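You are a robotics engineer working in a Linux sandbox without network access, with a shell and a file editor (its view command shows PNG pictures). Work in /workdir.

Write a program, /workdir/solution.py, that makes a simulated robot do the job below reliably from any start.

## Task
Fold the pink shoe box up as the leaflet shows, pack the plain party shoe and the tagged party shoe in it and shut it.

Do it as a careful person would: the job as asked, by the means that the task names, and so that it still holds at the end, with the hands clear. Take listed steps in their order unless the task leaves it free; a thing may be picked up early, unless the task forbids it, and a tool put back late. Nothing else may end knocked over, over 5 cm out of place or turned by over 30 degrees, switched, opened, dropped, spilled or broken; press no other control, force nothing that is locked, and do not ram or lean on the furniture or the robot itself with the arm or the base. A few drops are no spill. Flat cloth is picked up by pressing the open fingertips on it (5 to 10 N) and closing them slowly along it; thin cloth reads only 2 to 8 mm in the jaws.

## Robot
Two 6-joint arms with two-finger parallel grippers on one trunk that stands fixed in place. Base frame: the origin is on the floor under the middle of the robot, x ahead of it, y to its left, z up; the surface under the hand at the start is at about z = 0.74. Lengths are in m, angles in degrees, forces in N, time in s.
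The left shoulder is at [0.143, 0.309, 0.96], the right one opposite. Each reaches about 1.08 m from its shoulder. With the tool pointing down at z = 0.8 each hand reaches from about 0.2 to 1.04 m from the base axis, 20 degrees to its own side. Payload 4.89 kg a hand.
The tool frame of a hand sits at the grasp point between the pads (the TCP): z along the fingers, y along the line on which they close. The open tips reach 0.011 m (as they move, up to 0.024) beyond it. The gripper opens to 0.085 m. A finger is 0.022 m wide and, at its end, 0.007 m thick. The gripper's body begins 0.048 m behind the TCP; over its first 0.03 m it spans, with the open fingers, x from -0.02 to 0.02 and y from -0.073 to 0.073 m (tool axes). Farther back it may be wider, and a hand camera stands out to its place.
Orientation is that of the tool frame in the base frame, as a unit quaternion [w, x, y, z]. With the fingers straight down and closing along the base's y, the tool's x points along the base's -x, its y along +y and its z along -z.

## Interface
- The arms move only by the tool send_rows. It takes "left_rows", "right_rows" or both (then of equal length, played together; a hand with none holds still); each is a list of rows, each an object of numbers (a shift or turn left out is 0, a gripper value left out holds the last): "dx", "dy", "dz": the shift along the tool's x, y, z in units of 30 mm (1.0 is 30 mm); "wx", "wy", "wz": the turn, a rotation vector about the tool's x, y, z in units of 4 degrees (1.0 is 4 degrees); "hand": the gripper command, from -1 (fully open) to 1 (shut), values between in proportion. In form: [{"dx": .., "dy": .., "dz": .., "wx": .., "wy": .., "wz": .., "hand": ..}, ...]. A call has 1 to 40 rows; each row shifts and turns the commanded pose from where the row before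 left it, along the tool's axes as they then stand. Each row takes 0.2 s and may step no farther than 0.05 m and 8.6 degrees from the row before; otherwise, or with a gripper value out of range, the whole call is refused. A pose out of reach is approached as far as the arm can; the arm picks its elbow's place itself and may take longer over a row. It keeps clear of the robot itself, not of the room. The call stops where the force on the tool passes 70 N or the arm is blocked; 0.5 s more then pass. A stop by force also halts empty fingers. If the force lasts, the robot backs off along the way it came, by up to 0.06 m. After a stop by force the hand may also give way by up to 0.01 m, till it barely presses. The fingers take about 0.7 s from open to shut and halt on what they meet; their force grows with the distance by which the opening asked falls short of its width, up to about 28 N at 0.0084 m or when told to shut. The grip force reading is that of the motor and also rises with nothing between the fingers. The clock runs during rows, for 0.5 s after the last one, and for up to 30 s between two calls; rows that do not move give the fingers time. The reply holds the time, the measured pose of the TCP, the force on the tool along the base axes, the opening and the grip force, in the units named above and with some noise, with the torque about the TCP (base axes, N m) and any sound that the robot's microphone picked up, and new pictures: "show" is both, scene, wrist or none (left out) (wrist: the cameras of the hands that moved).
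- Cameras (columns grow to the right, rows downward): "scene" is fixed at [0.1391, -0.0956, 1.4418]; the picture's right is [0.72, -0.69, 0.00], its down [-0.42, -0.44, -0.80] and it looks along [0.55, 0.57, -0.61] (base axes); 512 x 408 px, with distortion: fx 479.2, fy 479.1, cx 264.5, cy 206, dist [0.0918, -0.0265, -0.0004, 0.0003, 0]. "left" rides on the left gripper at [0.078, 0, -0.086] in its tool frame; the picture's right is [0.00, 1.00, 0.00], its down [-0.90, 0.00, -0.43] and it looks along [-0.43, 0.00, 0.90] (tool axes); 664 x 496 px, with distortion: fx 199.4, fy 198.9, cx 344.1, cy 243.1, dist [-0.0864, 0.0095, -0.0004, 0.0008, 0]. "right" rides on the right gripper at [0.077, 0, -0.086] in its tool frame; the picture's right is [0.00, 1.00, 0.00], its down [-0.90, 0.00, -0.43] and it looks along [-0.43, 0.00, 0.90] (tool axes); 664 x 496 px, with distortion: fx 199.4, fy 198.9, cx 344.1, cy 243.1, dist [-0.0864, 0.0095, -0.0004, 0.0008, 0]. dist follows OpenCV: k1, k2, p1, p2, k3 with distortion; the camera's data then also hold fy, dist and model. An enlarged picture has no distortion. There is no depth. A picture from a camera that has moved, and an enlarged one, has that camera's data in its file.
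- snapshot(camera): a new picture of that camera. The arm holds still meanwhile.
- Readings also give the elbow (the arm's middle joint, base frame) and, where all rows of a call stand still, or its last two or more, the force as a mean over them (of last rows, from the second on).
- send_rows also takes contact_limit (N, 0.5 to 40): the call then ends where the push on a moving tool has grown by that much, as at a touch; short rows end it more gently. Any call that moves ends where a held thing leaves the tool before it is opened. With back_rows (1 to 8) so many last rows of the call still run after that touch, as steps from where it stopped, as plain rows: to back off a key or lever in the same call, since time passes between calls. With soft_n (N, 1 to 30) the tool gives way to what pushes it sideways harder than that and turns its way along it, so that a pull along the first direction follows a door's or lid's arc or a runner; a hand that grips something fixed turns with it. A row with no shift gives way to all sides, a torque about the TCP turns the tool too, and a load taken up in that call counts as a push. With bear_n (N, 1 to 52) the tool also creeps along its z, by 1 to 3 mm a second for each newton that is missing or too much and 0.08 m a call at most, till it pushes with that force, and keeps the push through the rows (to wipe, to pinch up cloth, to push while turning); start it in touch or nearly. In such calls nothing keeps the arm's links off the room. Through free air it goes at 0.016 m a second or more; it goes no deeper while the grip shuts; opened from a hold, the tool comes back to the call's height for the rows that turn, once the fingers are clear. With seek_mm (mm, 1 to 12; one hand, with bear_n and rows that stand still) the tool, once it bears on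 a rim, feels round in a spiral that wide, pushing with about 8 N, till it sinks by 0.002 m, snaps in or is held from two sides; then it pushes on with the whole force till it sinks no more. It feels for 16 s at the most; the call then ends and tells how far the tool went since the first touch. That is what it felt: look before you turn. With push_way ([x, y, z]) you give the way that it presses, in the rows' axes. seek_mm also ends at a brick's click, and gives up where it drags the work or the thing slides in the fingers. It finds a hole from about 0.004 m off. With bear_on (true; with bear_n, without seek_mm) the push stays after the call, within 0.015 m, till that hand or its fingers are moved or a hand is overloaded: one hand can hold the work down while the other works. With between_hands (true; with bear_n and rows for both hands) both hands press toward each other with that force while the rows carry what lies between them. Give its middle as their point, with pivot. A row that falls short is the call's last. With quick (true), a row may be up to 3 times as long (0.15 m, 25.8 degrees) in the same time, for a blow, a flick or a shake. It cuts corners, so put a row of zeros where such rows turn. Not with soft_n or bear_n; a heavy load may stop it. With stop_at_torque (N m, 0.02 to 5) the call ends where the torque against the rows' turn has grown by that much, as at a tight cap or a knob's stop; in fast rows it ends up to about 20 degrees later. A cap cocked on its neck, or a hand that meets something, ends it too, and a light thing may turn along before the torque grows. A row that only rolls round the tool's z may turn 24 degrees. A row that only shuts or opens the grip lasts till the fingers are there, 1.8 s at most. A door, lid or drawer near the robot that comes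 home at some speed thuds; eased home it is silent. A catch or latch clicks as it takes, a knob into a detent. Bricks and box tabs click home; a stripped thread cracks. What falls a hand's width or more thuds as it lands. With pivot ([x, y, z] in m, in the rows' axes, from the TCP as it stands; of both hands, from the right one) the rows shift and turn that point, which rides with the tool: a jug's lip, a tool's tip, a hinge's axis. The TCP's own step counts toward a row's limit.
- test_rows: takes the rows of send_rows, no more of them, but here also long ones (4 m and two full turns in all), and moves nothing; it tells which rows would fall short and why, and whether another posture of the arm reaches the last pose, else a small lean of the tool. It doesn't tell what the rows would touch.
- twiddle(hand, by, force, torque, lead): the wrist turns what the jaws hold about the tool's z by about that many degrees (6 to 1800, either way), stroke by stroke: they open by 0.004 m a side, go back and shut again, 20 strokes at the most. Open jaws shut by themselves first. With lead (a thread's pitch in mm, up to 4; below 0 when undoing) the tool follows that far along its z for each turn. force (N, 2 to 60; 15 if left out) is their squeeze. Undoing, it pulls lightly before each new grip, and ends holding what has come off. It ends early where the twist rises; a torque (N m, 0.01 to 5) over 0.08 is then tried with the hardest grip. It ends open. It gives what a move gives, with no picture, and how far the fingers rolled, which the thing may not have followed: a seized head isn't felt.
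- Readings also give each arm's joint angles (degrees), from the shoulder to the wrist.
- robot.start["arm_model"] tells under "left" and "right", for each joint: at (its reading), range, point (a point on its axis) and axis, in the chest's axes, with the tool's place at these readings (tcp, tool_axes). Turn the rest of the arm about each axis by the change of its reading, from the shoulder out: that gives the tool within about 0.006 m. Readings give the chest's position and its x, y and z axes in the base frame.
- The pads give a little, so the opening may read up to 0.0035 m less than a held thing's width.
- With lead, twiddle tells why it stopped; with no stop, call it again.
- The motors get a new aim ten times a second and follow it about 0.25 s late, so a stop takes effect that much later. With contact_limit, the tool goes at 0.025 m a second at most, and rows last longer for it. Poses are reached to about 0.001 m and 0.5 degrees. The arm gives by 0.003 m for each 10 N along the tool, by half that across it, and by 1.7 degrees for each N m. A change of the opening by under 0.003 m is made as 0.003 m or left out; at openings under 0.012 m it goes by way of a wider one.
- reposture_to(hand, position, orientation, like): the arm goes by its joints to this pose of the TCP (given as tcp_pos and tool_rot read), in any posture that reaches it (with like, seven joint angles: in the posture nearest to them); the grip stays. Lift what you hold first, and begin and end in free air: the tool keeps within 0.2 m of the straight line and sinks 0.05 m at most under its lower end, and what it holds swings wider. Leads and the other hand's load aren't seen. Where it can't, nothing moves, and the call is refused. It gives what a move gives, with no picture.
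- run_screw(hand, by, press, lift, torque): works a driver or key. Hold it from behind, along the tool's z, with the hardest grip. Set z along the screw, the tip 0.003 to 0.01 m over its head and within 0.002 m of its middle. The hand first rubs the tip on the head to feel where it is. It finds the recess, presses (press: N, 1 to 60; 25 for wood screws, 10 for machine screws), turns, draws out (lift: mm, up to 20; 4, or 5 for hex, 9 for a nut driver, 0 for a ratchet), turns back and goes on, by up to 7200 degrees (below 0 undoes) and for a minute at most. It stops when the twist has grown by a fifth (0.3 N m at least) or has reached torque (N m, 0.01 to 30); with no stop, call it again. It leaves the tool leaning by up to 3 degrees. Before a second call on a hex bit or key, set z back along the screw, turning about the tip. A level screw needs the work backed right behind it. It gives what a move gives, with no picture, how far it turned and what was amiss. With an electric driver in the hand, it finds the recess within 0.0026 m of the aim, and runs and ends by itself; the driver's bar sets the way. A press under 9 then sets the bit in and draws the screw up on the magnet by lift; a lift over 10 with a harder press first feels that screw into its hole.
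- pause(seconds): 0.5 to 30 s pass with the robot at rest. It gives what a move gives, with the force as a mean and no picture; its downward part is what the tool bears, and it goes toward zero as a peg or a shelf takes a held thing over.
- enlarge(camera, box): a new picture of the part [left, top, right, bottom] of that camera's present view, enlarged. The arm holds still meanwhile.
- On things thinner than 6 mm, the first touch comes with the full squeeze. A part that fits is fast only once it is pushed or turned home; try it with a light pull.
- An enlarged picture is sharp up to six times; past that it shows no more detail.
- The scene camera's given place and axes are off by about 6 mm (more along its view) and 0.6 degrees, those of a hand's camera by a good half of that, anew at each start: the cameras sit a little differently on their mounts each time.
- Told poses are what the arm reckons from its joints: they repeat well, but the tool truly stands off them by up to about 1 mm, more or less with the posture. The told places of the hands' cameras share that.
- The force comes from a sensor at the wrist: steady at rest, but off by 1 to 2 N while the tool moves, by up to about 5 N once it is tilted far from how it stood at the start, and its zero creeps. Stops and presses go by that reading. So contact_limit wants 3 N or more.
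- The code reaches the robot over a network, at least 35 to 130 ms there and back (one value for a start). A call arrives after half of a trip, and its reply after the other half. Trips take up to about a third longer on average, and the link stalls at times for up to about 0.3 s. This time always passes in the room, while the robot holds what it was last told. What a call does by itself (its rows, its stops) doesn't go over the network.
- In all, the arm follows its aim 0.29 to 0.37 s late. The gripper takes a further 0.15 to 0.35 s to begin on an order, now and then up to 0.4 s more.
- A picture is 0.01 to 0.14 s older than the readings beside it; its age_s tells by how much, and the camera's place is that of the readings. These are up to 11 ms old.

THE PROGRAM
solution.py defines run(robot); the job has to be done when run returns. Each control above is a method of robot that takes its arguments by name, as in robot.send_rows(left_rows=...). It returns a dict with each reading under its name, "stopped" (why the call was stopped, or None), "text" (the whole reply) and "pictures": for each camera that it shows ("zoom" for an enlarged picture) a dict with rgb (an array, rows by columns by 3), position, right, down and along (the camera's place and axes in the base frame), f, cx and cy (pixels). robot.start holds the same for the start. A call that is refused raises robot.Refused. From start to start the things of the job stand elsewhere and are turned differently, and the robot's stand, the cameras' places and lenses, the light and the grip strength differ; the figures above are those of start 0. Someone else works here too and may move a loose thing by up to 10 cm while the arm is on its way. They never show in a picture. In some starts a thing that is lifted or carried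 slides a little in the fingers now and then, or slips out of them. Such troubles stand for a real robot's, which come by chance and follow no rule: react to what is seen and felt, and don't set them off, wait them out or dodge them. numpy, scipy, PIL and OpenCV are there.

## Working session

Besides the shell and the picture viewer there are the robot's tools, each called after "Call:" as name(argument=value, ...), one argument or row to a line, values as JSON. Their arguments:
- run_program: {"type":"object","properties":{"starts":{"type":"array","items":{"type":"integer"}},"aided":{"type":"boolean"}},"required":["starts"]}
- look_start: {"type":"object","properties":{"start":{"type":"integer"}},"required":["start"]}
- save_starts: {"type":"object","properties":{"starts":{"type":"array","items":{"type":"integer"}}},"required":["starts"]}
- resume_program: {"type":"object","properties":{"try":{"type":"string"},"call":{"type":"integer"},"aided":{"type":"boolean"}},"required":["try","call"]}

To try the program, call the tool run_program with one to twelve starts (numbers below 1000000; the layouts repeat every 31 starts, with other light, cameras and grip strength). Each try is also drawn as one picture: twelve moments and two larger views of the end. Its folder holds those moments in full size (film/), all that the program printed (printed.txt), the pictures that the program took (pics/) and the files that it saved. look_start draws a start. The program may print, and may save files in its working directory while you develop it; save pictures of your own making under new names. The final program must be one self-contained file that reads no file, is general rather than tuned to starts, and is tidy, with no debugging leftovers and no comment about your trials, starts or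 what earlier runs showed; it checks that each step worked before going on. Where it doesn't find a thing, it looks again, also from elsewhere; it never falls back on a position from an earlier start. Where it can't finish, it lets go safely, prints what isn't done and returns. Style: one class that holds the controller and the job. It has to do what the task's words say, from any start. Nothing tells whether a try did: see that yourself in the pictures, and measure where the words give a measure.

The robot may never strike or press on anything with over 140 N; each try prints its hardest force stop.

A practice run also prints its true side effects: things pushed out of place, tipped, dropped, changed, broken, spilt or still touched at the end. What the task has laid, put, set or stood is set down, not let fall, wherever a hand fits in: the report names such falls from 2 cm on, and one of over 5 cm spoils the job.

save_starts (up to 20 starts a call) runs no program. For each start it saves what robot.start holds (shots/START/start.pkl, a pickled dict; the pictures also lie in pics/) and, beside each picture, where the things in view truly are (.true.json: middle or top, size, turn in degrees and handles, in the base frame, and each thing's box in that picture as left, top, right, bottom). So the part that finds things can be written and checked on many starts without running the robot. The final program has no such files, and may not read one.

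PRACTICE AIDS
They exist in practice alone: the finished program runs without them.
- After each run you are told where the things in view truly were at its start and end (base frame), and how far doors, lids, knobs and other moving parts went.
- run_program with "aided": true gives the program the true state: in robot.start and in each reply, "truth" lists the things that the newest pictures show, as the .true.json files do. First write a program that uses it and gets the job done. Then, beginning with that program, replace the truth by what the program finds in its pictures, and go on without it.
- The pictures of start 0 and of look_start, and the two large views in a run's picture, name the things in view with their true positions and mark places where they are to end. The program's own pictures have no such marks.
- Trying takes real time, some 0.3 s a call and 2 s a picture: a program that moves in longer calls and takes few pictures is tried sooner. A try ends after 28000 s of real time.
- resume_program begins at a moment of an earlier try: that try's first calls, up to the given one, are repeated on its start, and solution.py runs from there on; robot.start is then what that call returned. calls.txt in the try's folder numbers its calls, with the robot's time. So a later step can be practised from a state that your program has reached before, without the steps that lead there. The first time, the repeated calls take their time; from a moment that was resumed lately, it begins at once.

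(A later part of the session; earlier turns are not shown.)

```bash
cd /workdir/dev; sed -n 1,320p steps.py
```

```text
#CLASS
class Steps(Vision):
    # Handling the card

    def approach(self, hover):
        """Take hands to their hover poses; begin anew where the box has been moved meanwhile."""
        for _ in range(3):
            paths = hover()
            self.move(paths, wait=2)
            state = self.locate([self.snap(h) for h in HANDS if h not in self.busy])
            if state and max(abs(state[key] - self.state[key]) for key in PLACE) < 7:
                return
            self.park(*(side for side, h in HAND.items() if h in paths))
            self.look()
        self.move(hover())

    def attempt(self, step, *arguments):
        try:
            step(*arguments)
        except Halted:
            self.retreat()

    def achieve(self, step, done, failure):
        """Do a step, and again while its check fails."""
        for _ in range(3):
            self.attempt(step)
            if done():
                return
        raise RuntimeError(failure)

    def expect(self, angles):
        self.state.update(angles)
        self.loose.update(angles)

    def stands(self, name, least):
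        self.look(name)
        return self.state[name] >= least

    def against(self, point, normal, axes):
        """The pose in which the shut fingertips touch the card at a point of its middle plane, from the normal's side."""
        stand = 1.3 + 11 * abs(normal @ axes[:, 0]) + 5.5 * abs(normal @ axes[:, 1])
        return self.pose(point + stand * normal, axes)

    def push_arc(self, hinge, out, up, radius, angles, axes):
        """Poses that push a flap, which lies along out and folds toward up, through the angles."""
        return [self.against(hinge + radius * (cos(a) * out + sin(a) * up), sin(a) * out - cos(a) * up, axes)
                for a in angles]

    def hook_arc(self, hinge, out, length, depth, angles, axes):
        """Poses that fold a flap up with a finger that leans outward and reaches so far under its free edge."""
        slope = np.degrees(np.arctan2(-axes[2, 2], -axes[:, 2] @ out)) + 7
        poses = []
        for a in angles:
            b = max(a, slope)
            edge = hinge + length * (cos(a) * out + sin(a) * Z)
            under = min(depth, (edge[2] - 8) / sin(b))
            poses.append(self.against(edge - under * (cos(b) * out + sin(b) * Z), sin(b) * out - cos(b) * Z, axes))
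        return poses

    def lift_edge(self, h, hinge, out, length, axes, newtons, angle):
        """Lift the free edge of a flat flap by the friction of an upright finger that is pushed against it."""
        def at(r, z):
            return self.pose(hinge + (r + 11) * out + z * Z, axes)
        for newtons in (newtons, newtons + 3, newtons + 5):
            self.move({h: [at(length + 9, 40), at(length + 9, 7)]}, step=25, wait=2)
            rest = self.force(h)
            self.move({h: at(length + 9, -4)}, step=2, strict=False, contact_limit=3)
            low, reach = self.tip(h)[2] - 0.5 if self.now['stopped'] else 1, length - newtons / 5
            self.move({h: at(length + 9, low)})
            for _ in range(4):
                self.move({h: at(reach, low)}, step=2, wait=2)
                push = (self.force(h) - rest) @ out
                if push > newtons - 1.5:
                    break
                reach -= min(4, (newtons - push) / 3)
            centre = (self.tip(h) - hinge) @ out - 11 - length
            rise = np.r_[1:4, 4:10:1.5, 10:angle + 1:2.5]
            self.move({h: [at(centre + (reach - centre) * cos(a), low + (reach - centre) * sin(a)) for a in rise]})
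            self.dwell(3)
            load = self.force(h); self.ang('lifted')
            self.move({h: at(length + 14, 0.9 * length * sin(angle))}, step=10, wait=5)
            self.resync(h)
            print(f'lifted {push:.1f} {load - self.force(h)} centre {centre:.1f} low {low:.1f}')
            if np.linalg.norm(load - self.force(h)) > 0.8:
                return

    def pinch_front(self, depth=31):
        """Pinch the front wall with the left hand; returns the tip's place and the tool's axes."""
        tilt = turn(V, np.clip(self.state['front'], 75, 90) - 90)
        tip, axes = vec(-69, 35, 1.3) + (63 - depth) * tilt @ Z, tilt @ tool(0, 0, 90)
        for _ in range(3):
            self.approach(lambda: {'left': self.pose(tip - 90 * axes[:, 2], axes, 35)})
            self.move({'left': self.pose(tip, axes, 35)}, step=20)
            self.move({'left': self.pose(tip, axes)}, wait=3)
            if 1 < self.width('left') < 6:
                return tip, axes
            self.let_go(tip, axes)
            self.park(1)
            self.look()
        raise RuntimeError('the front wall cannot be gripped')

    def let_go(self, tip, axes):
        self.move({'left': self.pose(tip, axes, 26)}, wait=3)
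        self.move({'left': self.pose(tip - 70 * axes[:, 2], axes, 26)})

    def slide(self, goal, depth):
        tip, axes = self.pinch_front(depth)
        paths = {h: [] for h in HANDS}
        for place in np.linspace([self.state[key] for key in PLACE], [goal[key] for key in PLACE], 9):
            self.state.update(zip(PLACE, place))
            paths['left'].append(self.pose(tip + Z, axes))
            paths['right'].append(self.lookout(-1))
        self.move(paths, step=16, wait=2, strict=False)
        self.let_go(tip, axes)
        self.park(1, -1)

    def arrange(self, goal, zones, extremes, left=400, right=220, back=60, depth=31):
        """Slide the box toward a goal, so that the zones (u, u, v, v) are free of shoes and the extremes within reach.

        Each extreme is a side, a place for that hand's fingertips and the tool's two leans.
        """
        table, zones, views = self.table, np.reshape(zones, (-1, 2, 2)), self.look()
        for side in self.shoes:
            self.spot_shoe(side, views, 1.45)
        shoes = np.reshape([place[:3] + k * turn(Z, place[3]) @ U for place in self.shoes.values() for k in (-62, -20, 20, 58)], (-1, 3))

        def score(state):
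            origin, axes = vec(state['x'], state['y'], TABLE), turn(Z, state['angle'])
            local = ((shoes - origin) @ axes)[:, None, :2]
            beyond = np.maximum(zones[..., 0] - local, local - zones[..., 1])
            room = np.linalg.norm(np.maximum(beyond, 0), axis=-1) + np.minimum(beyond.max(-1), 0)
            crowding = np.maximum(38 - room, 0).max(0, initial=0)
            strain = np.ravel([self.strain(side, (origin + axes @ (tip - 24 * tool(*leans)[:, 2]), axes @ tool(*leans), 0))
                               for side, tip, *leans in extremes])
            u, v, _ = (origin - table['origin']) @ table['axes']
            overhang = np.maximum((table['front'] + 120 - u, u - back, v + left - table['left'], table['right'] + right - v), 0)
            bearing = np.mean([np.degrees(np.arctan2(*(origin - shoulder)[1::-1])) for shoulder in self.shoulders.values()])
            away = np.abs(vec(*(state[key] for key in PLACE)) - goal - max(bearing, 0) * Z) / (35, 35, 6)
            return -(away @ np.minimum(away, 4) + (crowding @ crowding + strain @ strain) / 50 + overhang @ overhang / 10)
        for _ in range(3):
            best = climb(score, self.state, dict(x=24, y=24, angle=6), 4)
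            print('arrange', goal, vec(*(self.state[k] for k in PLACE)), round(score(self.state), 1), '->', vec(*(best[k] for k in PLACE)), round(score(best), 1))
            if score(best) - score(self.state) < 1.5:
                return
            self.attempt(self.slide, best, depth)
            self.look()

    # Folding the tray

    def raise_front(self):
        """Lift the front wall's edge, reach under it and bend it over until it stands by itself."""
        hinge, hook = min(((vec(-69, 30 + slew, 1.3), turn(Z, -slew) @ tool(-35, 0, 270)) for slew in (0, 15, 30, 45, 55)),
                          key=lambda way: self.strain(1, self.pose(way[0] + (-86, 0, 29), way[1])).sum())
        spot, holder = min(((vec(50, v, 2.6), tool(0, lean)) for v, lean in ((-40, -30), (-85, -35), (-140, -40))),
                           key=lambda way: self.strain(-1, self.pose(*way)).sum())
        lifter, beside = tool(0.5), hinge[1] * V
        self.approach(lambda: {'left': self.pose((-152, 0, 90), lifter), 'right': self.pose(spot + (0, -20, 87), holder)})
        self.press('right', spot, holder, 40)
        if self.state['front'] < 15:
            self.lift_edge('left', vec(-69, -25, 0), -U, 63, lifter, 18, 50)
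        self.move({'left': [self.pose(beside + (-155, 0, 30), hook), self.pose(beside + (-145, 0, 8), hook)]})
        self.move({'left': self.hook_arc(hinge, -U, 63, 15, range(10, 131, 10), hook)}, step=7)
        self.move({'left': self.push_arc(hinge, -U, Z, 50, (140, 150, 160), hook)}, step=5)
        self.dwell(12); self.say('front bent'); self.ang()
        self.move({'left': [*self.push_arc(hinge, -U, Z, 50, (140, 120, 100, 80, 70), hook),
                            self.pose(beside + (-105, 0, 100), hook)]}, step=12)
        self.shift('right', vec(0, -40, 100))
        self.park(1, -1)
        self.expect({'front': 88, 'left front ear': -27, 'right front ear': -27})

    def raise_back(self):
        """Bring the right hand under the lid, and with it bend the back wall over until it stands by itself."""
        under, hinge = tool(4, -51, 120), vec(69, -58, 1.3)
        if self.state['back'] < 35:
            tip, axes = self.pinch_front()
            self.move({'right': [self.pose((120, -130, 190), tool(0, -35, 150)), self.pose((285, -140, 150), under)]})
            pivot, tilts = vec(-67, 238, 0), [turn(U, -24 * k) @ turn(V, -5 * k) for k in np.linspace(0, 1, 5)]
            roll = [self.pose(pivot + tilt @ (tip - pivot), tilt @ axes) for tilt in tilts]
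            self.move({'left': roll}, step=8, wait=1); self.heights()
            self.move({'right': [self.pose((285, -115, 80), under), self.pose((285, -57, 40), under)]}, step=20); self.heights()
            self.move({'left': roll[::-1]}, step=8); self.heights()
            self.let_go(tip, axes)
            self.move({'left': self.pose((-15, -20, 100), tool(-20))})
            self.press('left', vec(-15, -20, 2.6), tool(-20), 35)
            self.move({'right': self.push_arc(hinge, U, Z, 218, range(20, 106, 5), under)}, step=20)
            self.dwell(4)
            self.move({'right': self.push_arc(hinge, U, Z, 218, range(100, 39, -10), under)}, step=25)
            self.shift('left', 110 * Z)
        else:
            self.move({'right': [self.pose((130, -260, 230), tool(0, -35, 150)), self.pose((250, -200, 170), under),
                                 *self.push_arc(hinge, U, Z, 218, [40], under)]})
        self.move({'left': self.pose((-10, 205, 100), tool(-25, 10, 135))})
        self.press('left', vec(-10, 205, 2.6), tool(-25, 10, 135), 35)
        sweep = []
        for a in range(50, 141, 10):
            k = np.interp(a, (90, 140), (0, 1))
            axes = tool(4 + 11 * k, 31 * k - 51, 120)
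            sweep += self.push_arc(hinge + 28 * k * V, U, Z, 218, [a], axes)
        self.move({'right': sweep}, step=20)
        hinge = hinge + 28 * V
        self.move({'right': self.push_arc(hinge, U, Z, 52, [138], axes)}, step=8)
        self.move({'right': self.push_arc(hinge, U, Z, 52, (145, 152, 160, 168), axes)}, step=4)
        self.dwell(12); self.say('back bent'); self.ang('back bent')
        back = [self.push_arc(hinge, U, Z, 52, [a], tool(np.interp(a, (85, 140), (45, 15)), -30, 120))[0] for a in range(150, 79, -10)]
        self.move({'right': back + [self.pose((130, -190, 70), tool(30, -30, 120)), self.pose((90, -250, 190), tool(0, -30, 150))]}, step=20)
        self.shift('left', 110 * Z)
        self.park(1, -1)
        self.expect({'back': 92, 'lid': 0, 'left back ear': -35, 'right back ear': -35})

    def hold_base(self, side):
        axes = tool(0, side * 15, 180 - 90 * side)
        if HAND[side] not in self.busy:
            self.approach(lambda: {HAND[side]: self.pose((-40, side * 90, 120), axes)})
            self.press(HAND[side], vec(-4, side * 40, 2.6), axes, 40)
            self.look()

    def leave_base(self, side):
        self.shift(HAND[side], 25 * Z)
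        self.shift(HAND[side], vec(-35, side * 40, 95))
        self.park(side)

    def ear_path(self, side, end, angles):
        hinge, poses = vec(end * 69, side * 105, 24), []
        for a in angles:
            if end > 0:
                axes = tool(np.interp(a, (-30, 60), (4, -23)), side * np.interp(a, (40, 110), (27, 15)),
                            180 - side * np.interp(a, (40, 100), (90, 0)))
                radius = np.interp(a, (40, 90), (60, 46))
            else:
                axes = tool(np.interp(a, (70, 130), (-12, 5)), side * 15)
                radius = np.interp(a, (0, 70), (54, 46))
            poses += self.push_arc(hinge, side * V, -end * U, radius, [a], axes)
        return poses

    def fold_ear(self, side, end, name):
        """Bend an ear so far in that it springs back to the line of the side wall."""
        self.hold_base(-side)
        h, out, up, ahead = HAND[side], side * self.axes @ V, 75 * Z, self.axes @ U
        path = self.ear_path(side, end, range(-50 - 10 * (end > 0), 161, 10))
        p, axes, _ = path[0]
        self.move({h: [(p + 1.6 * up + 65 * out - 50 * (end + 1) * ahead, axes, 0), (p + 0.7 * up + 55 * out, axes, 0),
                       (p + 25 * out, axes, 0), path[0]]})
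        self.move({h: path}, step=12)
        self.dwell(10); self.say('ear')
        back = self.ear_path(side, end, range(150, 89, -10))
        p, axes, _ = back[-1]
        self.move({h: back + [(p + 28 * out, axes, 0), (p + 45 * out + up - 20 * ahead, axes, 0)]}, step=15)
        self.park(side)
        self.expect({name: 88})

    def roll_path(self, side):
        """Poses in which one finger stands a side wall up and rolls it over while the other comes to lie behind it."""
        out, poses = side * V, []

        def way(angle):
            return cos(angle) * out + sin(angle) * Z

        def add(point, facing, lean, slant, gap=0, behind=None):
            axes, across, normal = turn(U, -side * lean) @ tool(-slant), way(-lean), way(facing - 90)
            finger = point + slant * U + normal * (1.3 + 11 * abs(normal @ axes[:, 0]) + 2.5 * abs(normal @ across))
            if behind:
                gap = (109.6 + behind - finger @ out) / cos(lean) - 3.5
            poses.append(self.pose(finger + (3.5 + gap / 2) * across, axes, gap))
        for outer, top, inner, radius, *hand in (
                (0, 0, 40, 27, 35, 15), (6, 5, 48, 26, 35, 15), (18, 8, 52, 26, 35, 15), (32, 8, 54, 26, 33, 20),
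                (46, 8, 54, 27, 30, 26, 10), (60, 8, 54, 28, 27, 32, 25), (75, 8, 54, 29, 24, 37, 40),
                (90, 10, 55, 31, 20, 37, 55), (90, 30, 55, 33, 20, 37, 50), (90, 48, 56, 35, 18, 37, 0, 12),
                (90, 65, 57, 37, 13, 37, 0, 9), (90, 78, 60, 39, 7, 37, 0, 6), (90, 86, 68, 40, 2, 37, 0, 4),
                (90, 88, 79, 40, 0, 37, 0, 2)):
            facing = outer + top + inner
            add(108.3 * out + 1.3 * Z + 63.2 * way(outer) + 6.7 * way(outer + top) + radius * way(facing), facing, *hand)
        return poses

    def fold_side(self, side):
        """Stand a side wall up, roll it over the ears and press it down until its tabs click."""
        h, lifter, astride = HAND[side], tool(camera=270), tool(-37)
        self.hold_base(-side)
        self.move({h: self.pose((-4, side * 250, 110), lifter)})
        self.lift_edge(h, vec(-4, side * 177, 0), side * V, 61.2, lifter, 15, 68); self.ang('rest')
        path = self.roll_path(side)
        axes = self.axes.T @ path[0][1]
        self.move({h: [self.pose((15, side * 265, 50), axes), self.pose((15, side * 245, 14), axes), path[0]]}, step=15)
        self.move({h: path[1:8]}, step=10)
        self.move({h: path[8:]}, step=5); self.ang('rolled')
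        self.move({h: self.pose((37, side * 105, 26), astride, 14)}, wait=2)
        self.leave_base(-side)
        self.busy.add(h)
        self.clicks = 0
        self.expect({f'{h} {part}': 90 for part in ('outer', 'top', 'inner')})
        for gap, newtons in ((7.5, 40), (4.5, 50), (7.5, 52), (1, 52)):
            self.grip(h, gap)
            self.bear(h, newtons, 4); self.say(f'pressed {self.clicks}', [h]); self.ang()
            if self.clicks:
                break
        else:
            self.hold_base(-side)
        self.move({h: self.pose(self.tip(h) + 3 * Z, astride, 26)}, wait=3)
        self.move({h: self.pose((-20, side * 105, 110), astride, 26)})
        self.park(side)

    def locked(self, h):
        """Whether a side wall stands rolled over; from then on it holds the ears and the other walls square."""
        parts = [f'{h} {part}' for part in ('outer', 'top', 'inner')]
        self.state.update(dict.fromkeys(parts, 90))
        if self.stands(parts[0], 80):
            fixed = ['front', 'back', f'{h} front ear', f'{h} back ear', *parts]
            self.state.update(dict.fromkeys(fixed, 90))
            self.loose -= set(fixed)
            return True
        self.expect(dict.fromkeys(parts, self.state[parts[0]]))
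        self.look(*parts)
        return False

    def build_side(self, side):
        h = HAND[side]
        for end, name in ((1, h + ' back ear'), (-1, h + ' front ear')):
            self.achieve(lambda: self.fold_ear(side, end, name), lambda: self.stands(name, 50), f'the {name} does not stay in')
        self.achieve(lambda: self.fold_side(side), lambda: self.locked(h), f'the {h} wall is not locked')

    # Packing the shoes
```

```bash
cd /workdir/dev; sed -n 320,620p steps.py
```

```text
    # Packing the shoes

    def holding(self, place, hand, gap=0.0, back=0.0):
        """The pose of a hand, with the axes given in the shoe's own, that holds by its waist a shoe at a place."""
        place = vec(*place)
        shoe = turn(Z, place[3]) @ turn(V, place[4])
        axes = shoe @ hand
        return self.pose(place[:3] + shoe @ vec(-8, 0, 18) - back * axes[:, 2], axes, 46)[:2] + (gap,)

    def stance(self, side, place):
        """The least lean toward the heel, and cant, with which an arm reaches a shoe and then the box."""
        def cost(lean, cant):
            poses = (self.holding(place, tool(-lean, -cant)), self.holding(place + (0, 0, 50, 0, 0), tool(-lean, -cant), back=60),
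                     self.holding((-20, 0, 84, -90 * side, 0), tool(-lean)))
            return abs(lean - place[4]) + 2 * cant + np.max([self.strain(side, pose) for pose in poses], 0).sum()
        return min(product(range(0, 50, 5), range(0, 25, 5)), key=lambda angles: cost(*angles))

    def shoe_in_box(self, views):
        """The place of a shoe, other than the one packed before, that stands lengthwise in the box, or None."""
        places = product(range(-40, 41, 8), (-16, 0, 16), [2.6], (-105, -90, -75, 75, 90, 105), [0])
        place = self.find_shoe(views, self.in_base([*places]), 0.8)
        return None if place is None else self.in_box(place)

    def make_room(self):
        self.arrange((620, 0, -42), [(-80, 230, -170, 170)], [(-1, (-29, -8, 100), 0, -15), (1, (-25, 235, 58), -40, 0)])

    def stray_shoe(self):
        """The place of a shoe that lies in, on or against the box, as seen from four sides, or None."""
        views = self.look()
        for side, h in HAND.items():
            self.move({h: self.viewpoint(side, (-45, side * 50, 215), tool(-20))}, wait=2, strict=False)
            views.append(self.snap(h))
            self.park(side)
        places = [(u, v, z, heading, pitch) for u, v, heading in product(range(-90, 51, 14), range(-168, 169, 14), range(0, 360, 20))
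                  for z, pitch in ((2, 0), (35, -25), (35, 25), (48, -38), (48, 38), (66, 0))]
        place = self.find_shoe(views, self.in_base(places), 0.9, level=False)
        return None if place is None else self.in_box(place)

    def seek_shoe(self, side):
        """Look for a shoe on its side of the table, from several places if need be; draw the box away from one beside it."""
        h, views = HAND[side], []
        for u, v, lean in ((130, 270, 25), (-20, 260, 10), (200, 230, 10)):
            self.move({h: self.viewpoint(side, (u, side * v, 275), tool(-lean))}, wait=2, strict=False)
            views.append(self.snap(h))
            found = self.spot_shoe(side, views, 1.2)
            if found is not None:
                if (np.abs(self.in_box(found)[:2]) > (260, 195)).any():
                    return self.in_box(found)
                break
        self.park(side)
        stray = self.stray_shoe()
        if stray is not None and (found is None or stray[2] > 12):
            return stray
        if found is None:
            raise RuntimeError('a shoe cannot be found')
        self.make_room()
        return self.in_box(found)

    def hover_over(self, side, place):
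        """Hover over a shoe, one on the table until it is seen where it was expected; returns its place and the stance."""
        for _ in range(4):
            lean, cant = self.stance(side, place); print('stance', lean, cant)
            way = [self.holding(place + (0, 0, 50, 0, 0), tool(-lean, -cant), 80, back) for back in (130, 60)]
            self.move({HAND[side]: way}, wait=2, strict=False)
            if place[2] > 1:
                return place, lean, cant
            seen = self.find_shoe([self.snap(HAND[side])], self.in_base([place]), 1.3)
            if seen is not None and np.abs(wrap(self.in_box(seen) - place)).max() < 15:
                return self.in_box(seen), lean, cant
            place = self.seek_shoe(side)
        raise Halted('a shoe is not where it was seen')

    def set_down(self, h, place, hand):
        """Lower the shoe by feel; tells whether it came all the way."""
        pose = self.holding(place, hand)
        self.move({h: pose}, step=8, wait=1, retries=0, strict=False, contact_limit=6); self.say('down', [h])
        return self.measured(h)[0][2] < pose[0][2] + 10

    def put_in(self, h, way, place, hand):
        """Carry a shoe along a way and lower it into the box; tells whether it went in."""
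        self.carry(h, [self.holding(step, hand) for step in way])
        self.state = self.locate([self.snap(other) for other in HANDS if other != h]) or self.state
        self.move({h: self.holding((*place[:2], 72, *place[3:]), hand)}, wait=1, retries=0)
        return self.set_down(h, place, hand)

    def stow(self, side, place, u, height):
        """Grip a shoe and carry it round the lid's wing, across the side wall and down into the box.

        A shoe that is almost out of reach, and is taken by its heel, or that does not go in, is set down beside the box.
        """
        place, lean, cant = self.hover_over(side, place)
        h, gap, heading = HAND[side], 56 if place[2] > 1 else 80, -90 * side
        hand, canted = tool(-lean), tool(-lean, -cant)
        remote = self.strain(side, self.holding(place, canted))[0] > 20
        place = place - 42 * remote * vec(cos(place[3]), sin(place[3]), 0, 0, 0)
        self.move({h: self.holding(place, canted, gap, 45)}, wait=3 * (gap < 80))
        self.move({h: self.holding(place, canted, gap)}, step=8, contact_limit=10)
        self.move({h: self.holding(place, canted)}, wait=4); self.say('fetched', [h])
        if not 30 < self.width(h) < 54:
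            raise Halted('a shoe is not gripped')
        way = [(40, side * 255, 12, 0, 0), (-25, side * 235, 40, 0, 0), (-35, side * 190, 84, heading / 3, 0),
               (-30, side * 100, 84, heading, 0), (min(u, -12), 0, 84, heading, 0)]
        at_box = abs(place[1]) < 170 and place[0] < 70
        self.move({h: self.holding(place + (0, 0, 84 if at_box else 12, 0, 0), canted)}, retries=0)
        place = vec(u, 0, 2.6 + height, heading, 0)
        if remote or not self.put_in(h, way[4 * at_box:], place, hand):
            self.move({h: [self.holding(step, hand) for step in (way[:1] if remote else way[::-1])]}, step=20, retries=0)
            place = way[0] - vec(0, 0, 14, 0, 0)
            self.set_down(h, place, hand)
        self.grip(h, 54, 3)
        self.move({h: [self.holding(place + (0, 0, 42, 0, 0), hand, 54), self.holding(place + (-10, 0, 88, 0, 0), hand, 54)]}, step=15)

    def carry(self, h, path):
        self.move({h: path}, step=20, wait=2, retries=0)

    def release(self, h):
        """Open a hand and lift it; a shoe that it still holds is first set down by feel."""
        if self.width(h) > self.gap[h] + 25:
            self.shift(h, -self.tip(h)[2] * Z, step=8, contact_limit=6)
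        self.grip(h, max(56, self.gap[h]))
        self.shift(h, 100 * Z)

    def pack(self, side, u, height):
        place = None
        for _ in range(6):
            try:
                self.stow(side, self.seek_shoe(side) if place is None else place, u, height)
            except Halted:
                self.release(HAND[side])
            self.park(side)
            place = self.shoe_in_box(self.look()); self.shoe_truth()
            if place is not None and place[0] > u - 12 and abs(place[1]) < 22:
                self.shoes.pop(side, None)
                return
        raise RuntimeError('a shoe is not in the box')

    def at_back(self):
        """Whether the first shoe stands at the back wall; from then on it is left out of the search for shoes."""
        place = self.shoe_in_box(self.look())
        self.packed = place if place is not None and place[0] > 24 else None
        return self.packed is not None

    def push_back(self):
        """Open the fingers between the front wall and the first shoe, which so slides to the back wall."""
        axes = tool(7, 0, 90)
        self.approach(lambda: {'left': self.pose((-44, 0, 125), tool(0, 0, 90))})
        self.move({'left': [self.pose((-44, 0, 60), axes), self.pose((-48, 0, 21), axes)]}, step=15, contact_limit=10)
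        self.move({'left': [self.pose((gap / 2 - 48, 0, 21 - gap / 15), axes, gap) for gap in range(6, 64, 7)]}, wait=3); self.say('spread')
        self.move({'left': self.pose((-20, 0, 19), axes, 40)}, wait=2)
        self.move({'left': self.pose((-30, 0, 125), tool(0, 0, 90), 40)})
        self.park(1)

    # Shutting the lid

    def fold_tuck(self):
        """Pinch the tuck flap and twist it toward the box."""
        def at(angle, gap=0.0, reach=27, down=0.0, aside=0.0):
            tilt = turn(V, -angle)
            return self.pose(vec(72, aside, 198.8 - down) + reach * tilt @ Z, tilt @ tool(0, 0, 90), gap)
        self.approach(lambda: {'left': self.pose((-10, 170, 250), tool(-10, 5, 120), 60)})
        self.move({'left': [at(8, 60, aside=135), at(8, 60)]})
        self.move({'left': at(8)}, wait=3)
        self.move({'left': [at(a, down=1.5) for a in range(16, 89, 9)]}, spin=5, strict=False)
        self.dwell(12); self.say('tuck')
        self.move({'left': [at(a, down=0.5) for a in range(79, 54, -8)]}, spin=5)
        self.move({'left': at(55, 40)}, wait=3)
        self.move({'left': at(55, 40, 85)})
        self.park(1)
        self.expect({'tuck': 47})

    def wing_grip(self, side, wing, lid=0.0, gap=0.0, back=0.0):
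        """The pose of a hand that pinches a wing of the lid."""
        twist, shut = turn(Z, side * wing), turn(V, -lid)
        axes = twist @ tool(0, side * 25, 180 - 90 * side)
        tip = vec(0, side * 97, 72) + twist @ (side * 38 * V) - back * axes[:, 2]
        return self.pose(LID_HINGE + shut @ tip - np.interp(lid, (0, 15), (0.5, 2)) * Z, shut @ axes, gap)

    def enter_wings(self):
        """Pinch both wings, twist them in and lower the lid by them until they are between the side walls."""
        def both(*poses):
            return {h: [self.wing_grip(side, *pose) for pose in poses] for side, h in HAND.items()}
        self.approach(lambda: {h: self.pose((0, side * 190, 220), tool(0, side * 15, 180 - 60 * side), 50)
                               for side, h in HAND.items()})
        wing, lid = np.mean([self.state[h + ' wing'] for h in HANDS]), self.state['lid']
        self.move(both((wing, lid, 50, 70), (wing, lid, 50)), step=18)
        self.move(both((wing, lid)), wait=3)
        self.expect({'left wing': 50, 'right wing': 50})
        if not all(1 < self.width(h) < 6 for h in HANDS):
            raise Halted('a wing is not gripped')
        self.move(both(*((wing, a) for a in np.linspace(lid, 0, 6)), *((a,) for a in np.linspace(wing, 95, 6))), spin=5); self.say('wings'); self.ang()
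        self.move(both(*((np.interp(a, (30, 45), (95, 90)), a) for a in range(0, 46, 5))), spin=3); self.say('lid'); self.ang()

    def leave_wing(self, side):
        self.move({HAND[side]: self.wing_grip(side, 90, 45, 18)}, wait=3)
        self.move({HAND[side]: self.wing_grip(side, 90, 45, 18, 75)}, step=15)

    def claw(self, lid, tuck, gap, lift=0.0):
        """The pose of the left hand with one fingertip on the tuck flap and the other over the lid."""
        along = turn(V, -lid - tuck) @ Z
        finger = LID_HINGE + turn(V, -lid) @ vec(0, 20, 134.5) + 27 * along + 3.3 * np.cross(V, along) + lift * Z
        return self.pose(finger + (gap / 2 + 2) * turn(V, -31) @ U, tool(-31, 0, 90), gap)

    def lid_push(self, lid, gap, lift=0.0):
        """The pose of the left hand with its far fingertip on the lid."""
        finger = LID_HINGE + turn(V, -lid) @ vec(1.3, 20, 108) + lift * Z
        return self.pose(finger - gap / 2 * turn(V, -31) @ U, tool(-31, 0, 90), gap)

    def enter_tuck(self):
        """Take the lid over from the wings, back the box with the right hand and steer the flap behind the front wall."""
        stop = tool(8, -10, 330)
        self.leave_wing(1)
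        self.move({'left': self.pose((-150, 120, 190), tool(-50, 8, 150))}, wait=2)
        self.state.update({'lid': 45, 'left wing': 88, 'right wing': 88})
        self.loose, self.busy = set(), {'right'}
        self.look()
        self.move({'left': [self.pose((-100, 50, 210), tool(-31, 0, 90), 50), self.claw(45, 47, 50, 20)]})
        self.move({'left': self.claw(45, 47, 50)}, step=8, wait=1); self.say('touch')
        self.leave_wing(-1); self.ang('right free')
        self.move({'right': [self.pose((-90, -200, 140), tool(-33, -18, 200)), self.pose((20, -200, 150), tool(0, -8, 270)),
                             self.pose((115, -170, 110), stop), self.pose((105, -10, 60), stop), self.pose((97, -10, 38), stop)]})
        self.move({'right': self.pose((80, -10, 38), stop)}, step=5); self.say('stop'); self.ang()
        tip_in = ((48, 58, 50), (52, 70, 50), (55, 82, 50))
        curl = ((57, 95, 46), (58, 108, 38), (60, 121, 30))
        sink = ((65, 120, 31), (70, 116, 34))
        for phase in (tip_in, curl, sink):
            self.move({'left': [self.claw(*angles) for angles in phase]}, step=5, wait=1); self.say('tuck'); self.ang()
        self.move({'left': [self.lid_push(70 + k / 2, 34 + 4 * k) for k in range(1, 6)]}, wait=2); self.say('open'); self.ang()
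        self.move({'right': [self.pose((105, -10, 50), stop), self.pose((105, -60, 190), tool(0, -10, 300))]})
        self.park(-1)

    def close_lid(self):
        if self.state['lid'] < 45:
            self.enter_wings()
            self.enter_tuck()
        elif self.state['tuck'] > 75:
            self.approach(lambda: {'left': self.lid_push(60, 54, 30)})
        else:
            raise RuntimeError('the tuck flap is outside the box')
        self.move({'left': [self.lid_push(lid, 54) for lid in (74, 78, 82, 86, 89, 92)]}, step=5); self.say('shut'); self.ang()
        self.dwell(10)
        self.move({'left': self.lid_push(92, 54, 80)}, step=8)

    def is_shut(self):
        """Look across the lid from both sides: it has to lie flat, its flap inside."""
        self.move({h: self.viewpoint(side, (-50, side * 160, 165), tool(-43, side * 20, 180 - 25 * side))
                   for side, h in HAND.items()}, wait=2, strict=False)
        flaps = {'lid': 90, 'tuck': 90, 'left wing': 88, 'right wing': 88}
        self.expect(flaps)
        views = self.look(*flaps)
        self.park(1, -1); print('excess', [self.excess({**self.state, **flaps}, view) for view in views])
        return min(self.excess({**self.state, **flaps}, view) for view in views) < 12

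    # The job

    def walls(self):
        self.achieve(self.raise_front, lambda: self.stands('front', 65), 'the front wall does not stand')
        self.arrange((630, 10, -45), [FLAPS, EARS_OUT, (132, 323, -150, 150)],
                     [(-1, (285, -140, 150), 4, -51), (-1, (87, -30, 51), 45, -30), (1, (-15, -20, 100), -20, 0)], back=-12)
        self.achieve(self.raise_back, lambda: self.stands('back', 80), 'the back wall does not stand')

    def right_side(self):
        self.arrange((640, 0, -46), [FLAPS, EARS_OUT, (-45, 40, -330, -230)],
                     [(-1, (15, -265, 50), -16, -34), (-1, (-20, -105, 110), -37, 0), (-1, (127, -179, 76), 4, -27),
                      (-1, (-118, -190, 120), -12, -15)])
        self.build_side(-1)

    def left_side(self):
        self.arrange((590, -20, -22), [(-70, 70, -112, 241), (-132, 135, 0, 185), (-45, 40, 230, 330)],
                     [(1, (15, 265, 50), -16, 34), (1, (127, 179, 76), 4, 27), (-1, (-4, -40, 36), 0, -15)], left=455)
        self.build_side(1)

    def shoes_in(self):
        self.make_room()
        self.pack(1, -5, 0)
        self.achieve(self.push_back, self.at_back, 'the first shoe is not at the back')
        self.pack(-1, -29, 8)

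    def shut(self):
        self.arrange((575, -10, -22), [], [(1, (-160, 120, 190), -50, 8), (1, (-88, 97, 112), -70, 0), (1, (35, 0, 198), -91, 0),
                                           (-1, (-105, -150, 130), -45, -10), (-1, (95, -10, 60), 8, -10)], left=430, right=155, depth=15)
        self.achieve(self.fold_tuck, lambda: self.stands('tuck', 30), 'the tuck flap is not folded')
        self.achieve(self.close_lid, self.is_shut, 'the lid is not shut')

    def work(self):
        stages = [(self.calibrate, 'finding the blank'), (self.walls, 'the front and back walls'),
                  (self.right_side, 'the right wall'), (self.left_side, 'the left wall'),
                  (self.shoes_in, 'packing the shoes'), (self.shut, 'shutting the lid')]
        try:
            while stages:
                stages[0][0]()
                del stages[0]
            print('The box is folded, packed and shut.')
        except (RuntimeError, self.robot.Refused) as error:
            print(f'Stopped: {error}. Not done: {", ".join(name for _, name in stages)}.')
            with suppress(RuntimeError, self.robot.Refused):
                self.retreat()
```

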